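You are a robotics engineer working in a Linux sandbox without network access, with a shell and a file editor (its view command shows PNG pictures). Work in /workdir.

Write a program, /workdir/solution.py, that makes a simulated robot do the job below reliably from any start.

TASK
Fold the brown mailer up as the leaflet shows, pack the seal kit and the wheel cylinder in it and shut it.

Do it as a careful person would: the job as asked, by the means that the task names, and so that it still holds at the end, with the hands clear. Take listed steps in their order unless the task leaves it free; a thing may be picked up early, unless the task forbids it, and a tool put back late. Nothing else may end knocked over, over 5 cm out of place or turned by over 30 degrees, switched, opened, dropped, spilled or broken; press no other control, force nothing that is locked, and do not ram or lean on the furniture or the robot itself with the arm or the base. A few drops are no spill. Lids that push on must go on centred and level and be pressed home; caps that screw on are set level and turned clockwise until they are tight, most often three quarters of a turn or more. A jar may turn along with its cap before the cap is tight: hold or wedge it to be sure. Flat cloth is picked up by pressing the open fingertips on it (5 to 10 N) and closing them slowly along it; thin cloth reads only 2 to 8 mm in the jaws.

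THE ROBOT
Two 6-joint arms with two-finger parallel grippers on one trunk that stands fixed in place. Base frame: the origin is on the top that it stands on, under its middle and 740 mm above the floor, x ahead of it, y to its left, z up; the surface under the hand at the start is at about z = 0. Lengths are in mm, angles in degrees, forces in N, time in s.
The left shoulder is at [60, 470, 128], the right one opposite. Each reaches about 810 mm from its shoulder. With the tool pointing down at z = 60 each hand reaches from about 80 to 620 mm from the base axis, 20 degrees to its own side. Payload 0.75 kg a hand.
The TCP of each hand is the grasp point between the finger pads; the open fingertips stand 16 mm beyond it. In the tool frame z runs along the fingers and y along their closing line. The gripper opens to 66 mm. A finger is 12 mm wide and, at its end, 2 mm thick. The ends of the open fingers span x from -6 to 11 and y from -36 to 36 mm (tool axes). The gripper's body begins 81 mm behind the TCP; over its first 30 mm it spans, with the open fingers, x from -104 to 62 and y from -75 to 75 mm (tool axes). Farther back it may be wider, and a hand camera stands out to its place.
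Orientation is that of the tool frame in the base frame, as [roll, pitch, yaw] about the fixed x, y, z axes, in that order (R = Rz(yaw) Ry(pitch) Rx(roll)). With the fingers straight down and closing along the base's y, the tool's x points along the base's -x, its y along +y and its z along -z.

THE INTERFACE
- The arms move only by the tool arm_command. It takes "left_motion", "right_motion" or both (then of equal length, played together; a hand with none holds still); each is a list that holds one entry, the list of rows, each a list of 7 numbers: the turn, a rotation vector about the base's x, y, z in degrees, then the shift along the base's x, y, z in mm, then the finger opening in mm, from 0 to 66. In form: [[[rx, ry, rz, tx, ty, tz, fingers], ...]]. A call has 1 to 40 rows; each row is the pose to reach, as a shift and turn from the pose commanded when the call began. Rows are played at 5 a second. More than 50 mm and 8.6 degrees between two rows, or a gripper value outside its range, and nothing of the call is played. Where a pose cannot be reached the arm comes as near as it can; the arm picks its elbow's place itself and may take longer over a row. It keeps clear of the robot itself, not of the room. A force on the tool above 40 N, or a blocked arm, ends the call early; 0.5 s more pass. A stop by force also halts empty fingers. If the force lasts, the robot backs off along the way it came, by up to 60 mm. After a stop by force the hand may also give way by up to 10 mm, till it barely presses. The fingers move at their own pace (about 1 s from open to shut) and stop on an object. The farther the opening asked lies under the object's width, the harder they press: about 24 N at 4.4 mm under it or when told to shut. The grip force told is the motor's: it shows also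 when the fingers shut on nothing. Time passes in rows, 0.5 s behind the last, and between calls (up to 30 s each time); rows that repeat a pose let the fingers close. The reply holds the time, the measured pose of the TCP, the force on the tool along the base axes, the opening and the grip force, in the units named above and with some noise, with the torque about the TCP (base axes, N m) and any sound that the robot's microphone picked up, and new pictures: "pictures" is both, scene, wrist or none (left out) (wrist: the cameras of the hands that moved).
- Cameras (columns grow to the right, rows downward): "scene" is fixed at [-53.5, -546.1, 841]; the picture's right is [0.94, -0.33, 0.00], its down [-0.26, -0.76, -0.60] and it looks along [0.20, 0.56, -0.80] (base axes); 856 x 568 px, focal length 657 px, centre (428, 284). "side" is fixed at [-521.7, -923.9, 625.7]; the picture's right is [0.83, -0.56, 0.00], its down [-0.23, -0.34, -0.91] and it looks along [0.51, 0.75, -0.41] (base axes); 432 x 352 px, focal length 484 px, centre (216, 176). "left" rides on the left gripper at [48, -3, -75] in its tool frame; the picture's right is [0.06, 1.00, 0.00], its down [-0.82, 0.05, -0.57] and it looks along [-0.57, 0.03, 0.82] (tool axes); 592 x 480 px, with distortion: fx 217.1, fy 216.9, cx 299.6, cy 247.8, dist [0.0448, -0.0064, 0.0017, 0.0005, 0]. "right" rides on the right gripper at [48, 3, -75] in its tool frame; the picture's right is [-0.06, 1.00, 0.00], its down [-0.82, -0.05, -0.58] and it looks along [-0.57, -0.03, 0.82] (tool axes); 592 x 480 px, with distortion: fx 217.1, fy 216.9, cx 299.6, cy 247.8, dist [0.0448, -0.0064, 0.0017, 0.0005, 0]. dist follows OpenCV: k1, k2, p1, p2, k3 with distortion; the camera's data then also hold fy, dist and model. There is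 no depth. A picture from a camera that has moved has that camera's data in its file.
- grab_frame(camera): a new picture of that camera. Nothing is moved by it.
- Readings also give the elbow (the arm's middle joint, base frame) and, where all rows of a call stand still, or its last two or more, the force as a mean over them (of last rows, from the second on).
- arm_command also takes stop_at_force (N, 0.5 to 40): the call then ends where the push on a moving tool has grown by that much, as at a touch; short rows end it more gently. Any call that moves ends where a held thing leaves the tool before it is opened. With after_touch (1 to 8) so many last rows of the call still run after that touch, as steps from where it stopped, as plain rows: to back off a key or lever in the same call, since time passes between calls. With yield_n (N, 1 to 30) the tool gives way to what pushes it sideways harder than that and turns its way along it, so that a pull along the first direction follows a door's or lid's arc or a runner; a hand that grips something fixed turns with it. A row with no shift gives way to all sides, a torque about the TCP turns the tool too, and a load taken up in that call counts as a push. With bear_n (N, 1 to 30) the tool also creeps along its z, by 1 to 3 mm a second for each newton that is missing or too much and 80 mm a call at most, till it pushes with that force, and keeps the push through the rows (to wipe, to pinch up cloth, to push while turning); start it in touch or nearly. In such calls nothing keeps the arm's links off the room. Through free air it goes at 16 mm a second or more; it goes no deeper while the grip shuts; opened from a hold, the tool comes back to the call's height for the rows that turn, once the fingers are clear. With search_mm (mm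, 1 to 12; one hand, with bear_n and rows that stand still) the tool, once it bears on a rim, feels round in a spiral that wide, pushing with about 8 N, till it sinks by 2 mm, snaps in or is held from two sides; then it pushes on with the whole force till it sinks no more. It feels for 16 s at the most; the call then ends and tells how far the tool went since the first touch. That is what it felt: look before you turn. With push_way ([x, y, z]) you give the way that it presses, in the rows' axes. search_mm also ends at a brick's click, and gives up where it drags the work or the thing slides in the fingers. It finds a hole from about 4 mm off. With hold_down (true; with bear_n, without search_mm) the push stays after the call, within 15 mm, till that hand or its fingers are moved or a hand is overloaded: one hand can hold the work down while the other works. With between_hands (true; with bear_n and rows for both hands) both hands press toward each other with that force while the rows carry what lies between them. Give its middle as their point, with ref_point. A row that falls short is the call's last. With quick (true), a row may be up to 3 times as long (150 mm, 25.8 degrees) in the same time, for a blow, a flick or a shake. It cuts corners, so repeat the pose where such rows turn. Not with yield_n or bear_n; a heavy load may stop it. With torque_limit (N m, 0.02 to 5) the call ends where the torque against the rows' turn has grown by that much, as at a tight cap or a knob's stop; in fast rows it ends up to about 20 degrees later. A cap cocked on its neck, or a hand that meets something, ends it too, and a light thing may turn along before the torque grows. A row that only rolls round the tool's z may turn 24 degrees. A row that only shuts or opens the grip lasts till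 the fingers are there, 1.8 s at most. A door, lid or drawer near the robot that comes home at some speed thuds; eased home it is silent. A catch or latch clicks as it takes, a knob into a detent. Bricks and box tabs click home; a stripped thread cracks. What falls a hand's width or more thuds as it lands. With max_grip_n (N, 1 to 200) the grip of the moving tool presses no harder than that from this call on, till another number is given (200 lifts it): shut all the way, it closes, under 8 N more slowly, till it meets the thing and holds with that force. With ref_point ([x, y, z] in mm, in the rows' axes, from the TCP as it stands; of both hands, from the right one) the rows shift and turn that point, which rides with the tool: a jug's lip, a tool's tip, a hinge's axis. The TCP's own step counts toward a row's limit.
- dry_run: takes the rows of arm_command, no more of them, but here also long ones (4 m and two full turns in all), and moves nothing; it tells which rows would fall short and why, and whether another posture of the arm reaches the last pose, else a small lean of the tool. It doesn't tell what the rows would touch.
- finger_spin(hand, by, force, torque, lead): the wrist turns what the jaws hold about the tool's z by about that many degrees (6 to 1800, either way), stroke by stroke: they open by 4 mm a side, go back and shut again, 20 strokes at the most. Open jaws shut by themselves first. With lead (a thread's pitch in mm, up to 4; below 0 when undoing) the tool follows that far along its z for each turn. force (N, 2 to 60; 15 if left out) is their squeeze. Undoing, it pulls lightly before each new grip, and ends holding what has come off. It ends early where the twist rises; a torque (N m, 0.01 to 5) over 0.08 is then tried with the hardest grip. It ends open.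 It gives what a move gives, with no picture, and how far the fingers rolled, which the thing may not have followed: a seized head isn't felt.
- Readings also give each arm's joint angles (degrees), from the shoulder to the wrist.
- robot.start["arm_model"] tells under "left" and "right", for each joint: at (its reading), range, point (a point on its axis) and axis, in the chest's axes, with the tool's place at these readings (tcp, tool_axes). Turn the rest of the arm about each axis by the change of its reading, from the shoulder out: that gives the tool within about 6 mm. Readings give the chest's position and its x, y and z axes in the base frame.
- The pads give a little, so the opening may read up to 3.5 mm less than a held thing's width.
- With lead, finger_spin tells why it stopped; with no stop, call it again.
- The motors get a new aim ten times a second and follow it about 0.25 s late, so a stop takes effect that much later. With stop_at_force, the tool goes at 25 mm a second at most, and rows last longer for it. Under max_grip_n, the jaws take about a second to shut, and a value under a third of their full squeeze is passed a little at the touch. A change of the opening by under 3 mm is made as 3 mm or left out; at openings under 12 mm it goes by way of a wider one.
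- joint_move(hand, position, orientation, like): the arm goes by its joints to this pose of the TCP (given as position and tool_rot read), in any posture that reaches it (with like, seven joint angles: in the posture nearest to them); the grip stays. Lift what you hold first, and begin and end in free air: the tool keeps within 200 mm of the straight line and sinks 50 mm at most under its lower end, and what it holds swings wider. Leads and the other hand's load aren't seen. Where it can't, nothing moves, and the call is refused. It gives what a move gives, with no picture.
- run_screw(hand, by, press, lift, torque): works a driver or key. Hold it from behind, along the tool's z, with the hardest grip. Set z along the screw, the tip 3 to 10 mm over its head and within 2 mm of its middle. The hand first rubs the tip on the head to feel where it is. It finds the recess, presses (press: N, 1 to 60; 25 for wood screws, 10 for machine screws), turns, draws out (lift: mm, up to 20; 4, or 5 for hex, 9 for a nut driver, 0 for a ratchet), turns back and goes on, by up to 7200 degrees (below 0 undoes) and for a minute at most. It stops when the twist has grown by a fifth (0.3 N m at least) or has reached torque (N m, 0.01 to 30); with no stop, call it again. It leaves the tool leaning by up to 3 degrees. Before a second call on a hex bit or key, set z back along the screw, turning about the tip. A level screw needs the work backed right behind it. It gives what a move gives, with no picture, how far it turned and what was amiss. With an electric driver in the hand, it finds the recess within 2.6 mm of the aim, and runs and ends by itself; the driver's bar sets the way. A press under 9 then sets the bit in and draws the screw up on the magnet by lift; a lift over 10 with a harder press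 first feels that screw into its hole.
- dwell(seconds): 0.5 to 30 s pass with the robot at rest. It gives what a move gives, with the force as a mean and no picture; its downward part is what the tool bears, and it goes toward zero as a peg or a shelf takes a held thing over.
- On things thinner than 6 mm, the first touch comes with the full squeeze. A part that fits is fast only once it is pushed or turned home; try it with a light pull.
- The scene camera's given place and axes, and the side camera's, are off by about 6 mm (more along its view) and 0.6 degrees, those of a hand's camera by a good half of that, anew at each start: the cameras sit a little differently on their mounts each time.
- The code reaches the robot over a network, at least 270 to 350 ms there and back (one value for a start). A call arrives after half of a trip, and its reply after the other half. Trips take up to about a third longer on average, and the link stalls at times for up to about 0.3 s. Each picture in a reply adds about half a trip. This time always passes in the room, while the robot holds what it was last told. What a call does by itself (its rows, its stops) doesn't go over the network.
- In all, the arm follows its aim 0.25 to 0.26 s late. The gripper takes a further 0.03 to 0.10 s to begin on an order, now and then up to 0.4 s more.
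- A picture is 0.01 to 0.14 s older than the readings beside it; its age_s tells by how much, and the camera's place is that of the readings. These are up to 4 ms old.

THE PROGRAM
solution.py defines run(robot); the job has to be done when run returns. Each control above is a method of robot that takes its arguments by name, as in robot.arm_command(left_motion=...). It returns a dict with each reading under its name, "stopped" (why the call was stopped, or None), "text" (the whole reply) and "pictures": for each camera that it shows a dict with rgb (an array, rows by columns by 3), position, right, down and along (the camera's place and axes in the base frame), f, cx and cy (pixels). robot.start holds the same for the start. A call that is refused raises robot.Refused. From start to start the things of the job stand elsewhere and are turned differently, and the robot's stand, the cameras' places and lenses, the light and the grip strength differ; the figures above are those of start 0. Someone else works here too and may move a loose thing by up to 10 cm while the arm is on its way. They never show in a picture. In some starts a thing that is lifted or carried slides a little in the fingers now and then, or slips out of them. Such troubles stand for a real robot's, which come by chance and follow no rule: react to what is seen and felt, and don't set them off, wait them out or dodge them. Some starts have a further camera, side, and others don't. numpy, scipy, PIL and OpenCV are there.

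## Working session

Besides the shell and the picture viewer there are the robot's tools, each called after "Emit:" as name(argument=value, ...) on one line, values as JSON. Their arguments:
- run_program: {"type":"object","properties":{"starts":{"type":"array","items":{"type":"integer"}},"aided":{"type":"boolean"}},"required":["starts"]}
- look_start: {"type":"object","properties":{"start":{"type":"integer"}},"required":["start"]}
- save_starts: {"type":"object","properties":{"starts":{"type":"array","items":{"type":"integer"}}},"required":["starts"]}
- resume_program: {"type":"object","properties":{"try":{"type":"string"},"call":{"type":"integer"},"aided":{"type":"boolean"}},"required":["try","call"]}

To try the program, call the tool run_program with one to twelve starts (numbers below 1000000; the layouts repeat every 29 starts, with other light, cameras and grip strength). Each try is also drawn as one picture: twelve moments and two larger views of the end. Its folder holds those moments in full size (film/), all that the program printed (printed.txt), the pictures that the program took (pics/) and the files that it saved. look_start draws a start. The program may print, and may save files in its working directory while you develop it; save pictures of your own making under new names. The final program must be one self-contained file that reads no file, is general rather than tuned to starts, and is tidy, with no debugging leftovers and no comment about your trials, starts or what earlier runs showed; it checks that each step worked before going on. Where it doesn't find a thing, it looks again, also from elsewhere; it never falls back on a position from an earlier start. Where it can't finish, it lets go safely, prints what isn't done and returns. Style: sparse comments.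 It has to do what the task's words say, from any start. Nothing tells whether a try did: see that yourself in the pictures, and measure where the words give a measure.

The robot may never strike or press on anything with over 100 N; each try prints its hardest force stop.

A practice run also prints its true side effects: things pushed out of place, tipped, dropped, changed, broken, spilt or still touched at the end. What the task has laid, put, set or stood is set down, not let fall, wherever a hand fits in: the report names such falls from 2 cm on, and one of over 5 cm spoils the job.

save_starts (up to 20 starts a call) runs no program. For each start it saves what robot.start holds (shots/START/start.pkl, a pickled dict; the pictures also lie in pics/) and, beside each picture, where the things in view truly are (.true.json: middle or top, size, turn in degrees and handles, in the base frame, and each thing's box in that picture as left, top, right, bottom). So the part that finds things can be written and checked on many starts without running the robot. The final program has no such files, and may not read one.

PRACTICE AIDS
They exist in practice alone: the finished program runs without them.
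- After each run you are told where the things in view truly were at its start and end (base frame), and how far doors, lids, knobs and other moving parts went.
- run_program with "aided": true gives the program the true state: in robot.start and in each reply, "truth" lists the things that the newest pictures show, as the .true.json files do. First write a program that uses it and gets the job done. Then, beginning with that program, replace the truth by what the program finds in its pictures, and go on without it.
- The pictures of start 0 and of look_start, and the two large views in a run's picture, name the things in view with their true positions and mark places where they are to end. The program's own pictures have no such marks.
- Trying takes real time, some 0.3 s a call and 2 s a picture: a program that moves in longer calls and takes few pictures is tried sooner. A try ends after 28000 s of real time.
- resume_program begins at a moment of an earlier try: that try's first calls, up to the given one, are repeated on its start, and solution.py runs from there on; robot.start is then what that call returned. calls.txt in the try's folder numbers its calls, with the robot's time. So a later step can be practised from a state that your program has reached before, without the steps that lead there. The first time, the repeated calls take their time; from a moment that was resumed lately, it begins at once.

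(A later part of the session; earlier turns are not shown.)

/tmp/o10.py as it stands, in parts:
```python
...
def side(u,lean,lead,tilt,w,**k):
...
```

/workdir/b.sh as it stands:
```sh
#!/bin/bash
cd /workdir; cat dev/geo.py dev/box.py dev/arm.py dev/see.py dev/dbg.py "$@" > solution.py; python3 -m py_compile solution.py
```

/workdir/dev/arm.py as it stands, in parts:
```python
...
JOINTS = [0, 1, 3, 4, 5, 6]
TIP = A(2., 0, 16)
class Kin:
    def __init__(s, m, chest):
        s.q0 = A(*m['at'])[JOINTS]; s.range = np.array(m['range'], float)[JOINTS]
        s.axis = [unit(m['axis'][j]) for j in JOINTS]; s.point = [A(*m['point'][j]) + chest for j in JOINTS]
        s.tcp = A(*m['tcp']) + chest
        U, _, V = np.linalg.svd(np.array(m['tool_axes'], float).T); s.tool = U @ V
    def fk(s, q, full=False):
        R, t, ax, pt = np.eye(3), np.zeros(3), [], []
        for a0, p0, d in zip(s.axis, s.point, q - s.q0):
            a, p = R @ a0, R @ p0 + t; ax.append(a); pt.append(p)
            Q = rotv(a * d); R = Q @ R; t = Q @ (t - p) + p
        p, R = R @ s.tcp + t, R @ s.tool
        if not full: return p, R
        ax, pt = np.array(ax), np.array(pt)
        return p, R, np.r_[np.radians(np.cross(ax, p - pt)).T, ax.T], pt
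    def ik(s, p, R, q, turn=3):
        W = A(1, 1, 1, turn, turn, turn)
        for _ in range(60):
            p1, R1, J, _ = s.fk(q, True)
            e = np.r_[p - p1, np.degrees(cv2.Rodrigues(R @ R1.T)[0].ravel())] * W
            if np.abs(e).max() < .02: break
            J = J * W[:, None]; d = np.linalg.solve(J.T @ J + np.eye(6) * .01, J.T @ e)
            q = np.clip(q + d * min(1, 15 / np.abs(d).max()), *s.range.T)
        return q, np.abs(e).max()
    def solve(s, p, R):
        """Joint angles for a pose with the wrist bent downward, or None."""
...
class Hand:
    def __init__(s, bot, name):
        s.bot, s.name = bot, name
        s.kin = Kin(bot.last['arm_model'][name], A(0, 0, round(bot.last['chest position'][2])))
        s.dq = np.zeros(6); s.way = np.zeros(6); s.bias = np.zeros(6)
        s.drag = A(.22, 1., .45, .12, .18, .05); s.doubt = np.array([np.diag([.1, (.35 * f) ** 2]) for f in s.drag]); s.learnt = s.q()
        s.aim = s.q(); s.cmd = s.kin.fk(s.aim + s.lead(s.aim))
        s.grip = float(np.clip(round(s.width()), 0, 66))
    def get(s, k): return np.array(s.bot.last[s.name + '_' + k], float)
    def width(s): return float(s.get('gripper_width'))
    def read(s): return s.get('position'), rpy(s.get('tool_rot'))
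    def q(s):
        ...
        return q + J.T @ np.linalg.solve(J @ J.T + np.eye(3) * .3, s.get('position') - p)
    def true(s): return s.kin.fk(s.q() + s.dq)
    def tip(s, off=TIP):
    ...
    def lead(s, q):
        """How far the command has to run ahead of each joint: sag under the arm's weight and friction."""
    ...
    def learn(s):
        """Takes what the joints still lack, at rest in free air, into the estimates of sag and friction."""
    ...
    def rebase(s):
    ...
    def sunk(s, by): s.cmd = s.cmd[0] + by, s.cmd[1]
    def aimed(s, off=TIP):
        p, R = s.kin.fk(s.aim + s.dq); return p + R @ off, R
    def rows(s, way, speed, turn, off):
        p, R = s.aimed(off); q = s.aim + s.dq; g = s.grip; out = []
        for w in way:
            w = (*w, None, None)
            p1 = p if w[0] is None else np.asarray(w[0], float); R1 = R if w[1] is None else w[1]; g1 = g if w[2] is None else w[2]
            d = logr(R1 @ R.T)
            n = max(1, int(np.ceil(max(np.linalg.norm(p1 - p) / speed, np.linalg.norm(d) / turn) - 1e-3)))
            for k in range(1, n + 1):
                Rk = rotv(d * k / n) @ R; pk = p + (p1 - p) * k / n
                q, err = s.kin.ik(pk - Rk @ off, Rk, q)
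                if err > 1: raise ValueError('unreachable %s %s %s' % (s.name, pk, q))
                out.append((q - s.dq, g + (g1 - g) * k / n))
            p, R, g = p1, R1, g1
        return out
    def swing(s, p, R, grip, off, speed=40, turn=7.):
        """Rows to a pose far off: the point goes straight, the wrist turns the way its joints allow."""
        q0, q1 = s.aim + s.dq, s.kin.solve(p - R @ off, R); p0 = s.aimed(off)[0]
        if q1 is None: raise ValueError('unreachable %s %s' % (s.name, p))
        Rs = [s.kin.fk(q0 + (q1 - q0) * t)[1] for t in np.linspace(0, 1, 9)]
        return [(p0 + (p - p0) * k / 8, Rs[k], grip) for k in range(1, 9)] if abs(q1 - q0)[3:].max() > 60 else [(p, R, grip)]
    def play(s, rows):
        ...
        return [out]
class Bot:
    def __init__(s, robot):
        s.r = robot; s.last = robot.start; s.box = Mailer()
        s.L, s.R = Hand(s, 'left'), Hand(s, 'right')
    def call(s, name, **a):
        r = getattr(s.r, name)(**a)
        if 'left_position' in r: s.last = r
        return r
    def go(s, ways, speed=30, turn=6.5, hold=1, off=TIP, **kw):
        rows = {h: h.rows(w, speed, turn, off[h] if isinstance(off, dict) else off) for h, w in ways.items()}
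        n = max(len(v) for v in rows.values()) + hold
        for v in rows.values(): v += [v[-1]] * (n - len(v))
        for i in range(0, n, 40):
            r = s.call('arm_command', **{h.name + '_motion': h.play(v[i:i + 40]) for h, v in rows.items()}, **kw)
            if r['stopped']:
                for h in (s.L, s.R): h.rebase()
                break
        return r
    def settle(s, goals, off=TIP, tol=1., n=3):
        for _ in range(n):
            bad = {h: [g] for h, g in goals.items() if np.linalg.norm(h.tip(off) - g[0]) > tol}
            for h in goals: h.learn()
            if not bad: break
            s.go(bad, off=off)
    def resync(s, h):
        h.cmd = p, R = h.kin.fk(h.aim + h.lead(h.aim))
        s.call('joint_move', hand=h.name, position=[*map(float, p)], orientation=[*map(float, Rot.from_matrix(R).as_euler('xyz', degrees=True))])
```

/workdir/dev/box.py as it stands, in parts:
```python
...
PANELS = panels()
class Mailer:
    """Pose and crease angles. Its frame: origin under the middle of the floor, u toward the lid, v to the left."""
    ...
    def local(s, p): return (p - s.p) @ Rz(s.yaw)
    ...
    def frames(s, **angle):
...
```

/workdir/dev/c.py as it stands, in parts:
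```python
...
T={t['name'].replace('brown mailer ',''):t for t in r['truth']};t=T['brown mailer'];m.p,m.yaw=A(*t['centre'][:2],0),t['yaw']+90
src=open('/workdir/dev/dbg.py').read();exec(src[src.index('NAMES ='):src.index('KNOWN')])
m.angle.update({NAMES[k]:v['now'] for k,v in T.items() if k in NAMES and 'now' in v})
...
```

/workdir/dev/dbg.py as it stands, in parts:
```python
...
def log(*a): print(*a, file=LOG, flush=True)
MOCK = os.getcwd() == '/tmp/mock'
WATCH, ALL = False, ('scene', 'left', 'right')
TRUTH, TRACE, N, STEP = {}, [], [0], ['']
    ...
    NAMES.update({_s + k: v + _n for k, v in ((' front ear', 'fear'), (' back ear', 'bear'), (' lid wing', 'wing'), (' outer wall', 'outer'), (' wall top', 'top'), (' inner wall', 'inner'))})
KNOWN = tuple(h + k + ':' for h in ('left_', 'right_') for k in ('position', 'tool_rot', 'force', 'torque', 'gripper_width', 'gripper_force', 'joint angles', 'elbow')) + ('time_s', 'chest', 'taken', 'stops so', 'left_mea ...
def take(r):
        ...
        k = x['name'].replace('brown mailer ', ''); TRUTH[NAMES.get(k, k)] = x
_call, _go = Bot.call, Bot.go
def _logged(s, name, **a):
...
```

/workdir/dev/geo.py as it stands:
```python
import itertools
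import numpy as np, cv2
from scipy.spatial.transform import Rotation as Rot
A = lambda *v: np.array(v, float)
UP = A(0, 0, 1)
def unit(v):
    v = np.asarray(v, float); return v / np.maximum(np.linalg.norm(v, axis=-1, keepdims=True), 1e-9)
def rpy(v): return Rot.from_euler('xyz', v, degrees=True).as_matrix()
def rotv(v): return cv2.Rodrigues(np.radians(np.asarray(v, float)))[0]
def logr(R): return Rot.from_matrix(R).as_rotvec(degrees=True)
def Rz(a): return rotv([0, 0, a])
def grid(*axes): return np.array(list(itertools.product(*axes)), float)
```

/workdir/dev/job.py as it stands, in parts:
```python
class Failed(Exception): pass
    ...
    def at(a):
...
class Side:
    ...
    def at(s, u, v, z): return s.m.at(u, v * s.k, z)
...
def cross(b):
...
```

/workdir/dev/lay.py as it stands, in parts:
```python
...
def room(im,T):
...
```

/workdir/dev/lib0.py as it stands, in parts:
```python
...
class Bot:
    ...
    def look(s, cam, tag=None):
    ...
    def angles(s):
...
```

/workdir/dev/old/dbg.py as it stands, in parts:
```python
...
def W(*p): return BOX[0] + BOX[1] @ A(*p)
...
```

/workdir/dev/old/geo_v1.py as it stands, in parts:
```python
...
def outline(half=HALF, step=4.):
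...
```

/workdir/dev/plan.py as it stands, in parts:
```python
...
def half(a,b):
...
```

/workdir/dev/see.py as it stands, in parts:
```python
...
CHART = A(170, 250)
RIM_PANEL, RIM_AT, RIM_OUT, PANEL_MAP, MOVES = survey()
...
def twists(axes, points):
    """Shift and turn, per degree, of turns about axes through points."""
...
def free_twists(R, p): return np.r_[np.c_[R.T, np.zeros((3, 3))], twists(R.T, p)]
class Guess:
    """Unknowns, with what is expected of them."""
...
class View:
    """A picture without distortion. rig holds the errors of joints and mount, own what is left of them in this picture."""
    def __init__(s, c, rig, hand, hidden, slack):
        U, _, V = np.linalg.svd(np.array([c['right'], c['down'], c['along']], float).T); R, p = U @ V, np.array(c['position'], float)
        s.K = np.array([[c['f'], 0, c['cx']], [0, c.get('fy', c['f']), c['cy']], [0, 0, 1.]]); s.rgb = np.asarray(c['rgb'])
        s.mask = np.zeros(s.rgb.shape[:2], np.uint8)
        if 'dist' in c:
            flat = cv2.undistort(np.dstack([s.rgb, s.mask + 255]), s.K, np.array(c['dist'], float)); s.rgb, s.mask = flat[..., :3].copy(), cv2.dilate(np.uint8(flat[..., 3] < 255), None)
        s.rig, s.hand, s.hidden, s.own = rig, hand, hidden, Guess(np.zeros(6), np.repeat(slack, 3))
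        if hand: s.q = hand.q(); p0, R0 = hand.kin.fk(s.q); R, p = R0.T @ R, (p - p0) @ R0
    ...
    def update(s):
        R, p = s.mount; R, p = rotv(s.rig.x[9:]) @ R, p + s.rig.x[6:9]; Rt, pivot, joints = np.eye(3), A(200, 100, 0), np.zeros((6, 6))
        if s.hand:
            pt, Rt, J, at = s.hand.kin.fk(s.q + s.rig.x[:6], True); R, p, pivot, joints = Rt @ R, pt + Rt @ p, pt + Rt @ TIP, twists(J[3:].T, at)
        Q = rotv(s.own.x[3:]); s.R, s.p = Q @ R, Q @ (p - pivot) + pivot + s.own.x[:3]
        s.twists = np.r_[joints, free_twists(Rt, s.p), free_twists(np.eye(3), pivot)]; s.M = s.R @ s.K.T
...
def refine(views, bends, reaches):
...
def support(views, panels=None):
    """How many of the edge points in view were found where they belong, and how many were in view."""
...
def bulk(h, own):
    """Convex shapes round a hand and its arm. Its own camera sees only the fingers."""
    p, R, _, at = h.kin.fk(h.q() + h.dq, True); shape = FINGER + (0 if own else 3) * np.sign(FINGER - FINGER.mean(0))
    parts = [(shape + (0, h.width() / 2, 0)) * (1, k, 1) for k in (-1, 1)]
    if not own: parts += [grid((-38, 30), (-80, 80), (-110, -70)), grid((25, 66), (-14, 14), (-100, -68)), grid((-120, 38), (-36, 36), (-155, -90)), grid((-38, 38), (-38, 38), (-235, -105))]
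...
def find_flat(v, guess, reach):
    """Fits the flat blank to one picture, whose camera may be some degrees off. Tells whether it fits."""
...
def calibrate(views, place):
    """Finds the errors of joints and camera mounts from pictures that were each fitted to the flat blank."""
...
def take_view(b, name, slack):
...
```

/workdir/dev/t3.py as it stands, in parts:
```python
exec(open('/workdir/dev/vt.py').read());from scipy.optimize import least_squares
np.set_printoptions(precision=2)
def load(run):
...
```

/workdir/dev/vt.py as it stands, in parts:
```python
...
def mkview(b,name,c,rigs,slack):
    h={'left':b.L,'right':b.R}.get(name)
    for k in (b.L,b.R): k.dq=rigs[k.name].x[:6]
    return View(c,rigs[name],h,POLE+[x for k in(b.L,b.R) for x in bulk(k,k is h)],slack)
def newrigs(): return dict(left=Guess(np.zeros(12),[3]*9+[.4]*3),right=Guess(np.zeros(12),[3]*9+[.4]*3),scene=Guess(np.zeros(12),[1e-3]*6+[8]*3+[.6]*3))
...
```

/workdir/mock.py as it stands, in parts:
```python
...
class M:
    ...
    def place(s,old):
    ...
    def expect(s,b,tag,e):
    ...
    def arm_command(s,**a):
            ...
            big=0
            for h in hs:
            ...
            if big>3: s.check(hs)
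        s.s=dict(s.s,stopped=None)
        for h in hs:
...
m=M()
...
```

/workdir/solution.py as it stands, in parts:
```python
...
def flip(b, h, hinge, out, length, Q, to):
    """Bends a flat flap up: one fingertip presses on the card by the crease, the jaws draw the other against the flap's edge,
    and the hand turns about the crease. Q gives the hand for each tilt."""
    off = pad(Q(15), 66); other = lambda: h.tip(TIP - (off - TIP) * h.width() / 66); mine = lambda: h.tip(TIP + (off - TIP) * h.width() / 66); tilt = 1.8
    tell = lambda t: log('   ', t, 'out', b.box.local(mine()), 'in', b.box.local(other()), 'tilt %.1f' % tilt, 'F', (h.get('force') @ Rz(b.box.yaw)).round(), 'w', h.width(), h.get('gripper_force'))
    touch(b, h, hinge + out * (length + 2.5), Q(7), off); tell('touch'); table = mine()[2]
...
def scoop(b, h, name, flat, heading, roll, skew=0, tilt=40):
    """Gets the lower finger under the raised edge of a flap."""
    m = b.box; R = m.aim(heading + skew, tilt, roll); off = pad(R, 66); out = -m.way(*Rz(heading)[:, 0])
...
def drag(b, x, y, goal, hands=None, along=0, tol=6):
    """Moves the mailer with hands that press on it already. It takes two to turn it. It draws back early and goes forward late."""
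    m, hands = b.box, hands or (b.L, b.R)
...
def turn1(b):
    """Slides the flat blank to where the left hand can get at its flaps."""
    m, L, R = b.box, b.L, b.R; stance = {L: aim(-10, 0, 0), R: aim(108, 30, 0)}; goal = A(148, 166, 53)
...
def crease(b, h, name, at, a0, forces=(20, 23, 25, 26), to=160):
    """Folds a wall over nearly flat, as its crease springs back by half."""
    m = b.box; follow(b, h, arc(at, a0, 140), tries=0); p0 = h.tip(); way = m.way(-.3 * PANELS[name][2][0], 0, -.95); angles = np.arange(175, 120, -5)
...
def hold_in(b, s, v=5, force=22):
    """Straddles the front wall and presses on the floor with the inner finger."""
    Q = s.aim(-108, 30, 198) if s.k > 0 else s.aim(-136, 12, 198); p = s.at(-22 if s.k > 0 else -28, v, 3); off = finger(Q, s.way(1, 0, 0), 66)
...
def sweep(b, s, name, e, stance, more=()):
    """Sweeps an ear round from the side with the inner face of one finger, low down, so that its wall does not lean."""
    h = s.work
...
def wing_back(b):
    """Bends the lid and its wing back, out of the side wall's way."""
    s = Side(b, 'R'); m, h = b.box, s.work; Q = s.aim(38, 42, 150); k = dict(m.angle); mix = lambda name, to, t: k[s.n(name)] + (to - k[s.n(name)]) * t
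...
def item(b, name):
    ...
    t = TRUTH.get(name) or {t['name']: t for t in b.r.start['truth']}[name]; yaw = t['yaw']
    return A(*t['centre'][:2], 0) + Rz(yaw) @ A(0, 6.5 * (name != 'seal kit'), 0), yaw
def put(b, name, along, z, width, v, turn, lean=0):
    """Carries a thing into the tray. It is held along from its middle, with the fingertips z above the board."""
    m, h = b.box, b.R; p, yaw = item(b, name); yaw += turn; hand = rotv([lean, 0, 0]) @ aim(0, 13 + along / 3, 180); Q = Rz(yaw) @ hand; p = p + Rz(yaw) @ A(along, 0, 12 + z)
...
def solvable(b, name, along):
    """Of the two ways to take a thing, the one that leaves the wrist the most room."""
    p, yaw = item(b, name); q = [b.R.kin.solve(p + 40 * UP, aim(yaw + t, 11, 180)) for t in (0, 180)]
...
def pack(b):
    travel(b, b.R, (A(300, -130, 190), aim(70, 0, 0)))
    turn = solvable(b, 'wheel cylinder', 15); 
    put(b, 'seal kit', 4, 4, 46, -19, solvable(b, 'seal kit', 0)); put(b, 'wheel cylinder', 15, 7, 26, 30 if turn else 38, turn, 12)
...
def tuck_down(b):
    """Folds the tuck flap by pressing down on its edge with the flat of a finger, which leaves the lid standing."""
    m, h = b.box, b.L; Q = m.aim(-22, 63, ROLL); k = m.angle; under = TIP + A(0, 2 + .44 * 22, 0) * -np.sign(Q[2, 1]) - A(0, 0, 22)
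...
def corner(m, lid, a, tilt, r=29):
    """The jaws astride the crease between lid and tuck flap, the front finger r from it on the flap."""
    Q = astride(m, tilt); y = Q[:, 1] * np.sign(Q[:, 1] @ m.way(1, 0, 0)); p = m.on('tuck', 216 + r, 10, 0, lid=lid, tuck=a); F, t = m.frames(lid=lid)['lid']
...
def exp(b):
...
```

```bash
cd /workdir; cp dev/job.py dev/old/job_077.py; cp dev/arm.py dev/old/arm_077.py; cp dev/see.py dev/old/see_077.py; cp dev/dbg.py dev/old/dbg_077.py
python3 - <<'E'
import re
p='dev/arm.py';s=open(p).read()
def rep(a,b,cnt=1):
    global s
    assert s.count(a)>=1,a
    s=s.replace(a,b) if cnt==0 else s.replace(a,b,cnt)
rep("s.range = np.array(m['range'], float)[JOINTS]","s.range = np.array(m['range'], float)[JOINTS] + (1.5, -1.5)")
rep("    def fk(s, q, full=False):",'''    def warped(s, e):
        """The same arm with errors in the zeros of its joints, and with its foot shifted and tilted."""
        k = copy.copy(s); Q = rotv(e[9:12]); move = lambda p: Q @ (p - s.point[0]) + s.point[0] + e[6:9]
        k.q0, k.axis, k.point, k.tcp, k.tool = s.q0 - e[:6], [Q @ a for a in s.axis], [move(p) for p in s.point], move(s.tcp), Q @ s.tool
        return k
    def fk(s, q, full=False):''')
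rep("s.kin = Kin(bot.last","s.real = s.kin = Kin(bot.last")
rep("s.dq = np.zeros(6); s.way","s.way")
rep("s.kin.fk(s.q() + s.dq)","s.real.fk(s.q())")
rep("s.kin.fk(s.aim + s.dq)","s.real.fk(s.aim)")
rep("q = s.aim + s.dq; g","q = s.aim; g")
rep("""                q, err = s.kin.ik(pk - Rk @ off, Rk, q)
                if err > 1: raise ValueError('unreachable %s %s %s' % (s.name, pk, q))
                out.append((q - s.dq, g""","""                q, err = s.real.ik(pk - Rk @ off, Rk, q)
                if err > 1: log('UNREACHABLE', s.name, pk, q, err); q = s.real.ik(pk, Rk, q, .6, off)[0]
                out.append((q, g""")
rep("""    def ik(s, p, R, q, turn=3):""","""    def ik(s, p, R, q, turn=3, off=A(0, 0, 0)):""")
rep("""            p1, R1, J, _ = s.fk(q, True)
""","""            p1, R1, J, _ = s.fk(q, True); p1 = p1 + R1 @ off
            if off.any(): J[:3] += np.radians(np.cross(J[3:].T, R1 @ off)).T
""")
rep("J = J * W[:, None]; d =","pull = (J.T @ (W * e)); J = J * W[:, None] * np.where(pull > 0, q < s.range[:, 1], q > s.range[:, 0]); d =")
rep("""        q0, q1 = s.aim + s.dq, s.kin.solve(p - R @ off, R); p0 = s.aimed(off)[0]
        if q1 is None: raise ValueError('unreachable %s %s' % (s.name, p))
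        Rs = [s.kin.fk(""","""        q0, q1 = s.aim, s.real.solve(p - R @ off, R); p0 = s.aimed(off)[0]
        if q1 is None or abs(q1 - q0)[3:].max() < 60: return [(p, R, grip)]
        Rs = [s.real.fk(""")
rep(" if abs(q1 - q0)[3:].max() > 60 else [(p, R, grip)]","")
rep("def swing(s, p, R, grip, off, speed=40, turn=7.):","def swing(s, p, R, grip, off=TIP):")
i=s.index("class Bot:")
s=s[:i]+'''class Blocked(Exception):
    """A move met something."""
class Failed(Exception):
    """A step cannot be done."""
DOWNWARD = dict(push_way=[0, 0, -1])
class Bot:
    def __init__(s, robot):
        s.r = robot; s.last = robot.start; s.box = Mailer(); s.holds = {}
        s.L, s.R = s.hands = Hand(s, 'left'), Hand(s, 'right')
    def call(s, name, **a):
        r = getattr(s.r, name)(**a)
        if 'left_position' in r: s.last = r
        return r
    def go(s, ways, speed=30, turn=6.5, hold=1, off=TIP, **kw):
        """Moves hands through waypoints (place, orientation, opening). It goes on after a stop that was not their fault."""
        rows = {h: h.rows(w, speed, turn, off) for h, w in ways.items()}; n = max(len(v) for v in rows.values()) + hold; i = stops = 0
        for v in rows.values(): v += [v[-1]] * (n - len(v))
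        while i < n:
            r = s.call('arm_command', **{h.name + '_motion': h.play(v[i:i + 40]) for h, v in rows.items()}, **kw)
            if not r['stopped']:
                for h in ways:
                    if h.name + ' hand out of reach' in r['text']: h.rebase()
                i += 40; continue
            stops += 1; guilty = [h for h in s.hands if '(%s hand)' % h.name in r['text'] and 'left the tool' not in r['stopped']]
            for h in s.hands: h.rebase()
            for h in list(s.holds):
                tag, force = s.holds.pop(h)
                if h not in ways: s.press([h], force * (.85 if h in guilty else 1), tag)
            if stops > 2 or any(h in ways for h in guilty): raise Blocked
            i += int(np.argmin(sum(np.array([np.abs(q - h.aim).max() for q, _ in v[i:i + 40]]) for h, v in rows.items())))
        return r
    def press(s, hands, force, tag):
        """Bears down on the work, and keeps doing so."""
        for f in force * A(1, .8, .6):
            try: s.go({h: [(None,)] for h in hands}, hold=7, bear_n=float(f), **DOWNWARD); break
            except Blocked: continue
        s.holds.update(dict.fromkeys(hands, (tag, f)))
    def holding(s, h, tag): return s.holds.get(h, (None,))[0] == tag
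    def settle(s, goals, off=TIP, tol=1., n=3):
        for _ in range(n):
            bad = {h: [g] for h, g in goals.items() if np.linalg.norm(h.tip(off) - g[0]) > tol}
            for h in goals: h.learn()
            if not bad: break
            s.go(bad, off=off)
    def resync(s, h):
        """Sets the commanded pose anew, in free air, after pressing has shifted it."""
        s.holds.pop(h, None); h.cmd = p, R = h.kin.fk(h.aim + h.lead(h.aim))
        try: s.call('joint_move', hand=h.name, position=[*map(float, p)], orientation=[*map(float, Rot.from_matrix(R).as_euler('xyz', degrees=True))])
        except s.r.Refused: log('REFUSED'); h.cmd = h.kin.fk(h.q() + h.lead(h.aim)); h.aim = h.q()
'''
open(p,'w').write(s)
p='dev/geo.py';s=open(p).read();rep("import itertools","import copy, itertools");open(p,'w').write(s)
p='dev/see.py';s=open(p).read()
rep("R, p = rotv(s.rig.x[9:]) @ R, p + s.rig.x[6:9]; Rt, pivot, joints = np.eye(3), A(200, 100, 0), np.zeros((6, 6))","R, p = rotv(s.rig.x[15:]) @ R, p + s.rig.x[12:15]; Rt, pivot, joints = np.eye(3), A(200, 100, 0), np.zeros((12, 6))")
rep("s.hand.kin.fk(s.q + s.rig.x[:6], True); R, p, pivot, joints = Rt @ R, pt + Rt @ p, pt + Rt @ TIP, twists(J[3:].T, at)","s.hand.kin.warped(s.rig.x).fk(s.q, True); R, p, pivot, joints = Rt @ R, pt + Rt @ p, pt + Rt @ TIP, np.r_[twists(J[3:].T, at), free_twists(np.eye(3), at[0])]")
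rep("h.kin.fk(h.q() + h.dq, True)","h.real.fk(h.q(), True)")
rep("rig holds the errors of joints and mount","rig holds the errors of joints, foot and mount")
s+='''ARM_DOUBT = A(3, 3, 3, 3, 3, 3, 2, 2.5, 2, .45, .6, .1, 3, 3, 3, .4, .4, .4)
SCENE_DOUBT = np.r_[np.full(12, 1e-3), 8, 8, 8, .6, .6, .6]
'''
open(p,'w').write(s)
p='dev/vt.py';s=open(p).read()
rep("k.dq=rigs[k.name].x[:6]","k.real=k.kin.warped(rigs[k.name].x)")
s=re.sub(r"def newrigs.*\n","def newrigs(): return {k:Guess(np.zeros(18),SCENE_DOUBT if k=='scene' else ARM_DOUBT) for k in('left','right','scene')}\nlog=print\n",s)
open(p,'w').write(s)
p='mock.py';s=open(p).read()
rep("+H.dq","");rep("s.s=dict(s.s,stopped=None)","s.s=dict(s.s,stopped=None,text='click')")
open(p,'w').write(s)
E
sed -n 1,200p dev/arm.py | grep -n "dq"; grep -n "Refused" -r dev/old/*.py | head -3
```

```text
dev/old/mock.py:9:    class Refused(Exception):pass
```

```bash
cd /workdir; cat > dev/act.py <<'E'
def pad(R, width): return finger(R, -UP, width)
def finger(R, way, width):
    """The tip of the finger that lies toward a way."""
    return TIP + A(0, width / 2, 0) * np.sign(R[:, 1] @ way + 1e-9)
def corners(R, width): return (grid((-6, 11), (-width / 2 - 2, width / 2 + 2), (16,)) - TIP) @ R.T
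def sole(R, width=0):
    """The lowest point of the fingertips, from their middle."""
    C = corners(R, width); w = np.exp(C[:, 2].min() - C[:, 2]); return A(*(w @ C / w.sum())[:2], C[:, 2].min())
def give(h):
    """How far the arm yields upward, in mm per N."""
    return .1 + .9 * (np.linalg.norm((h.tip() - h.kin.point[0])[:2]) / 600) ** 2
def travel(b, h, *poses, grip=0, off=TIP):
    for p, R in poses: b.go({h: h.swing(p, R, grip, off)}, off=off, hold=0)
def touch(b, h, p, R, off):
    """Sets a fingertip lightly on the table."""
    p = p + ((R @ (off - TIP))[2] - sole(R, h.grip)[2]) * UP
    b.go({h: [(p + 20 * UP, R), (p + 9 * UP,)]}, off=off, speed=8)
    b.settle({h: (p + 6 * UP, R)}, off=off, n=2)
    b.go({h: [(p - max(2, 3 * give(h)) * UP,)]}, off=off, speed=4)
    for _ in range(4):
        z = h.tip(off)[2]; b.go({h: [(h.aimed(off)[0] - 1.5 * UP,)]}, off=off)
        if z - h.tip(off)[2] < .4: break
    log('  touch', h.name[0], 'z %.1f give %.2f pen %.1f' % (h.tip(off)[2] - p[2], give(h), (h.tip(off) - h.aimed(off)[0])[2]), 'F', h.get('force'))
def hold(b, goals, force, tag):
    """Presses on the card with the fingertips."""
    low = {h: p - sole(R, h.grip) for h, (p, R) in goals.items()}
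    b.go({h: [(low[h] + 24 * UP, goals[h][1]), (low[h] + 8 * UP,)] for h in goals}, speed=14)
    b.settle({h: (low[h] + 5 * UP, goals[h][1]) for h in goals}, tol=2, n=1)
    b.go({h: [(low[h],)] for h in goals}, speed=4, hold=0); b.press(goals, force, tag)
    for h in goals: log('  hold', h.name[0], b.box.local(h.tip() - low[h] + b.box.p), 'F', h.get('force'))
def let_go(b, hands, by=60):
    hands = [h for h in hands if h in b.holds]
    if hands: b.go({h: [(h.tip() + 25 * UP,), (h.tip() + 25 * UP - (by - 25) * h.true()[1][:, 2],)] for h in hands}, speed=20, hold=0)
    for h in hands: b.resync(h)
def back_out(b, h):
    """Draws a hand that is near the work back along its fingers."""
    for _ in range(3):
        p, R = h.true(); b.holds.pop(h, None)
        if p[2] > 230 or np.linalg.norm(p - b.box.p) > 260 and p[2] > 90: break
        try:
            if h.get('gripper_force') > 4 and h.width() > 2: b.go({h: [(None, None, min(66, h.width() + 14))]}, hold=3, max_grip_n=200)
            b.go({h: [(h.tip() - 25 * R[:, 2],), (h.tip() - 75 * R[:, 2] + 10 * UP,)]}, speed=12, max_grip_n=200); break
        except Blocked: continue
    b.resync(h)
def follow(b, h, way, off=TIP, most=28, near=2.5, tries=3):
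    """Goes through poses under load, one at a time, and leads by what the arm has yielded so far."""
    lag = np.zeros(3)
    for k, (p, *rest) in enumerate(way + way[-1:] * tries):
        b.go({h: [(p + lag, *rest)]}, speed=9, off=off, hold=0); lack = p - h.tip(off)
        if k >= len(way) - 1: log('    lack', lack @ Rz(b.box.yaw), 'lag', lag @ Rz(b.box.yaw), 'F', (h.get('force') @ Rz(b.box.yaw)).round(), 'other', (b.L if h is b.R else b.R).get('force').round())
        if k >= len(way) - 1 and np.linalg.norm(lack) < near: break
        lag = lag + .85 * lack; lag *= min(1, most / np.linalg.norm(lag))
def steer(b, h, way):
    """Like follow, but with time for the fingers at each pose."""
    lag = np.zeros(3)
    for p, *rest in way:
        b.go({h: [(p + lag, *rest)]}, speed=10); lag += .7 * (p - h.tip()); peek(b, 'steer', h.name)
    return lag
def arc(at, a0, a1, step=9): return [at(a) for a in np.linspace(a0, a1, int(abs(a1 - a0) / step) + 2)[1:]]
def blend(m, a0, a1, R0, R1): return lambda a: m.aim(*(A(*R0) + (A(*R1) - R0) * np.clip((a - a0) / (a1 - a0), 0, 1)))
FLANKS = np.array([(x, y * (2 + .44 * d), -d) for d in np.arange(0, 60, 1.) for x in (min(-8, -5 - .33 * d), max(9, 5 + .33 * d)) for y in (-1, 1)])
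def face(m, name, u, v, R, top=99):
    """Where the shut fingertips are when they, or their flanks up to top above them, bear on a panel's outer face, for each angle of its crease."""
    _, _, out, shape = PANELS[name]; rest = max(np.dot(shape, out)) - np.dot((u, v), out)
    def at(a):
        F = m.frames(**{name: a})[name][0]; n = F[:, 2]; Q = R(a) if callable(R) else R; P = FLANKS @ Q.T
        return m.on(name, u, v, 0, **{name: a}) - n * (P @ n)[(P @ F @ A(*out, 0) < rest) & (P[:, 2] < top)].max(), Q
    return at
class Side:
    """The mailer as seen for the work on one side. Figures are given for the right one and mirrored for the left."""
    def __init__(s, b, end):
        s.m, s.end, s.k = b.box, end, 1 if end == 'R' else -1; s.work, s.hold = (b.R, b.L)[::s.k]
    def n(s, name): return name if name in PANELS else name + s.end
    def all(s, **angles): return {s.n(k): a for k, a in angles.items()}
    def at(s, u, v, z): return s.m.at(u, v * s.k, z)
    def way(s, u, v, z): return s.m.way(u, v * s.k, z)
    def aim(s, heading, tilt, roll): return s.m.aim(heading * s.k, tilt, roll * s.k)
    def on(s, name, u, v, z=1.5, **angles): return s.m.on(s.n(name), u, v * s.k, z, **s.all(**angles))
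    def face(s, name, u, v, R, **kw): return face(s.m, s.n(name), u, v * s.k, R, **kw)
    def angle(s, name): return s.m.angle[s.n(name)]
E
cat > dev/job.py <<'E'
TOUR = [((285, 280, 210, 35, 0, -35), (295, 10, 190, 70, 5, -65)), ((195, 215, 135, 180, 55, -150), (135, -50, 100, 115, 15, -85)),
        ((235, 190, 140, -80, 55, 135), (155, -95, 110, 160, 45, -110)), ((105, 270, 150, -60, 55, -140), (215, -35, 110, 40, 35, 155)),
        ((140, 255, 105, 5, 45, 180), (315, 45, 185, 125, 40, 25)), ((245, 290, 130, -135, 35, -10), (215, -95, 160, 75, 45, -10))]
def start(b):
    """Finds the blank, and from pictures of it the errors of the arms and of the cameras."""
    def overview():
        v = take_view(b, 'scene', (.1, .01)); return v if find_flat(v, A(150, 150, 0), (200, 180)) else None
    for _ in range(3):
        b.rigs = {k: Guess(np.zeros(18), SCENE_DOUBT if k == 'scene' else ARM_DOUBT) for k in ('left', 'right', 'scene')}
        first = overview(); views = [first] if first else []; place = Guess(first.place.x if first else (150, 150, 0), (60, 60, 30))
        for poses in TOUR:
            b.go({h: h.swing(A(*k[:3]), aim(*k[3:]), 66) for h, k in zip(b.hands, poses)}, speed=42, turn=7.8)
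            for h in b.hands:
                h.learn(); v = take_view(b, h.name, (.35, .1))
                if find_flat(v, place.x, (40, 12) if views else (200, 180)):
                    if not views: place = Guess(v.place.x, (60, 60, 30))
                    views.append(v); flat = calibrate(views, place); h.real = h.kin.warped(b.rigs[h.name].x)
                else: log('  tour miss', h.name, support([v]))
        last = first and overview()
        if last and np.abs(last.place.x - place.x).max() > 4 or min(sum(v.hand is h for v in views) for h in b.hands) < 4: log('  again'); continue
        pin(b, place)
        refine(views, flat, (3, 3)); good, seen = support(views)
        if good > .85 * seen: break
    else: raise Failed
    for h in b.hands: h.real = h.kin.warped(b.rigs[h.name].x)
    log('  cal', place.x, good, seen, *(b.rigs[k].x for k in b.rigs), np.sqrt(np.mean([v.own.x ** 2 for v in views], 0)) * 10)
    b.rigs = {k: Guess(g.x, 1e-3) for k, g in b.rigs.items()}; b.box.p, b.box.yaw = A(*place.x[:2], 0), place.x[2]
DEPTH = cv2.distanceTransform(cv2.morphologyEx(np.uint8(PANEL_MAP >= 0), cv2.MORPH_CLOSE, np.ones((5, 5))), cv2.DIST_L2, 5)
def depth(P):
    """How far points lie inside the flat blank's outline."""
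    u, v = np.clip(P[..., :2] + CHART, 0, 499).astype(int).T; return DEPTH[v, u].T
def drag(b, x, y, goal, hands, along=0, tol=6):
    """Moves the mailer with hands that press on it already. It takes two to turn it. It draws back early and goes forward late."""
    m = b.box
    for k in range(5):
        yaw = goal if len(hands) > 1 else m.yaw
        if abs(yaw - m.yaw) < tol * .42 and np.linalg.norm(A(x, y, 0) - m.p) < tol or min(depth(m.local(h.tip())) for h in hands) < 11: break
        spot = {h: (m.local(h.tip()), Rz(-m.yaw) @ h.aimed()[1], h.aimed()[0] - h.tip()) for h in hands}
        turn, step = (yaw - m.yaw) * 1.12, (A(x, y, 0) - m.p) * 1.05; n = int(max(abs(turn) / 3, np.linalg.norm(step) / 10)) + 1
        pace = lambda t: A(t if turn < 8 else t * t if step[0] > 0 else 1 - (1 - t) ** 3, t, t)
        def at(p, R, lead, t):
            shift = step * pace(t) + Rz(m.yaw + turn * t) @ p - m.way(*p)
            return m.at(*p) + shift + lead * (1 - t, 1 - t, 1) + unit(shift) * 7 * t, Rz(m.yaw + turn * t * along) @ R
        before = A(*m.p[:2], m.yaw); b.go({h: [at(*spot[h], k / n) for k in range(1, n + 1)] for h in hands}, bear_n=8, **DOWNWARD); show(b, 'moved', *hands)
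        look(b, place=A(x, y, yaw), was=before)
SPOTS = np.array([p for p in grid(range(-100, 260, 10), range(-210, 211, 10), (3,)) if depth(p) > 16])
def turn1(b):
    """Slides the flat blank to where the left hand can get at its flaps."""
    m, L, R = b.box, b.L, b.R; stance = {L: aim(-10, 0, 0), R: aim(108, 30, 0)}; goal = A(148, 166, 53)
    for _ in range(8):
        turn = (goal[2] - m.yaw + 180) % 360 - 180; m.yaw = goal[2] - turn
        if abs(turn) < 4 and np.linalg.norm(m.p[:2] - goal[:2]) < 10: return
        for part in [k for k in (1, .7, .5, .3) if abs(turn) * k < 52] + [0]:
            yaw = m.yaw + turn * part; end = A(min(goal[0], 372 - 280 * np.cos(np.radians(max(abs(yaw) - 16, 0)))), goal[1], 0)
            P = np.array([SPOTS @ Rz(m.yaw).T + m.p, SPOTS @ Rz(yaw).T + end]); x, y = P[..., 0], P[..., 1]; slip = (P[1] - P[0]) @ Rz((m.yaw + yaw) / 2)
            safe = np.minimum(depth(SPOTS + .17 * slip), depth(SPOTS + .35 * slip)) > 14
            left = safe & ((np.linalg.norm(P[..., :2] - L.kin.point[0][:2], axis=2) > 215) & (x > 70) & (x < 280) & (np.hypot(x, y) > 170)).all(0); right = safe & ((x > 135) & (x < 285) & (np.abs(y - 50) < 75)).all(0)
            gap = np.where(left[:, None] & right, (y[:, :, None] - y[:, None]).min(0), 0) if part else -np.linalg.norm(SPOTS[:, None], axis=2) + 999 * left[:, None]
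            i, j = np.unravel_index(gap.argmax(), gap.shape)
            if gap[i, j] > 165: break
        spots = {L: SPOTS[i], R: SPOTS[j]} if part else {L: SPOTS[i]}; goals = lambda: {h: (m.at(*p), stance[h]) for h, p in spots.items()}; log('  stage', part, end, yaw, *spots.values(), gap[i, j])
        b.go({h: h.swing(p + 90 * UP, Q, 0) for h, (p, Q) in goals().items()}); before = m.p; look(b)
        if np.linalg.norm(m.p - before) > 15: continue
        hold(b, goals(), 6, 'drag'); drag(b, *end[:2], yaw, list(spots), tol=6 if part == 1 else 14); let_go(b, spots, 70); look(b)
    raise Failed
def flip(b, h, hinge, out, length, Q, to=36):
    """Bends a flat flap up: one fingertip presses on the card by the crease, the jaws draw the other against the flap's edge,
    and the hand turns about the crease. Q gives the hand for each tilt."""
    off = pad(Q(15), 66); other = lambda: h.tip(TIP - (off - TIP) * h.width() / 66); mine = lambda: h.tip(TIP + (off - TIP) * h.width() / 66); tilt = 1.8
    def tell(t): log('   ', t, 'out', b.box.local(mine()), 'in', b.box.local(other()), 'tilt %.1f' % tilt, 'F', (h.get('force') @ Rz(b.box.yaw)).round(), 'w', h.width(), h.get('gripper_force'))
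    touch(b, h, hinge + out * (length + 2.5), Q(7), off); table = mine()[2]
    force = float(np.interp(give(h), (.3, .6), (11, 14))); p = h.aimed(off)[0] + 2 * UP; b.go({h: [(p, Q(7)), (p - 2 * out, Q(tilt))]}, off=off, hold=0); b.go({h: [(None,)]}, hold=6, bear_n=force, **DOWNWARD); tell('down'); card = other()[2]
    for _ in range(5):
        miss = mine()[2] - table - max(0, other()[2] - card)
        if -.3 < miss < .4: break
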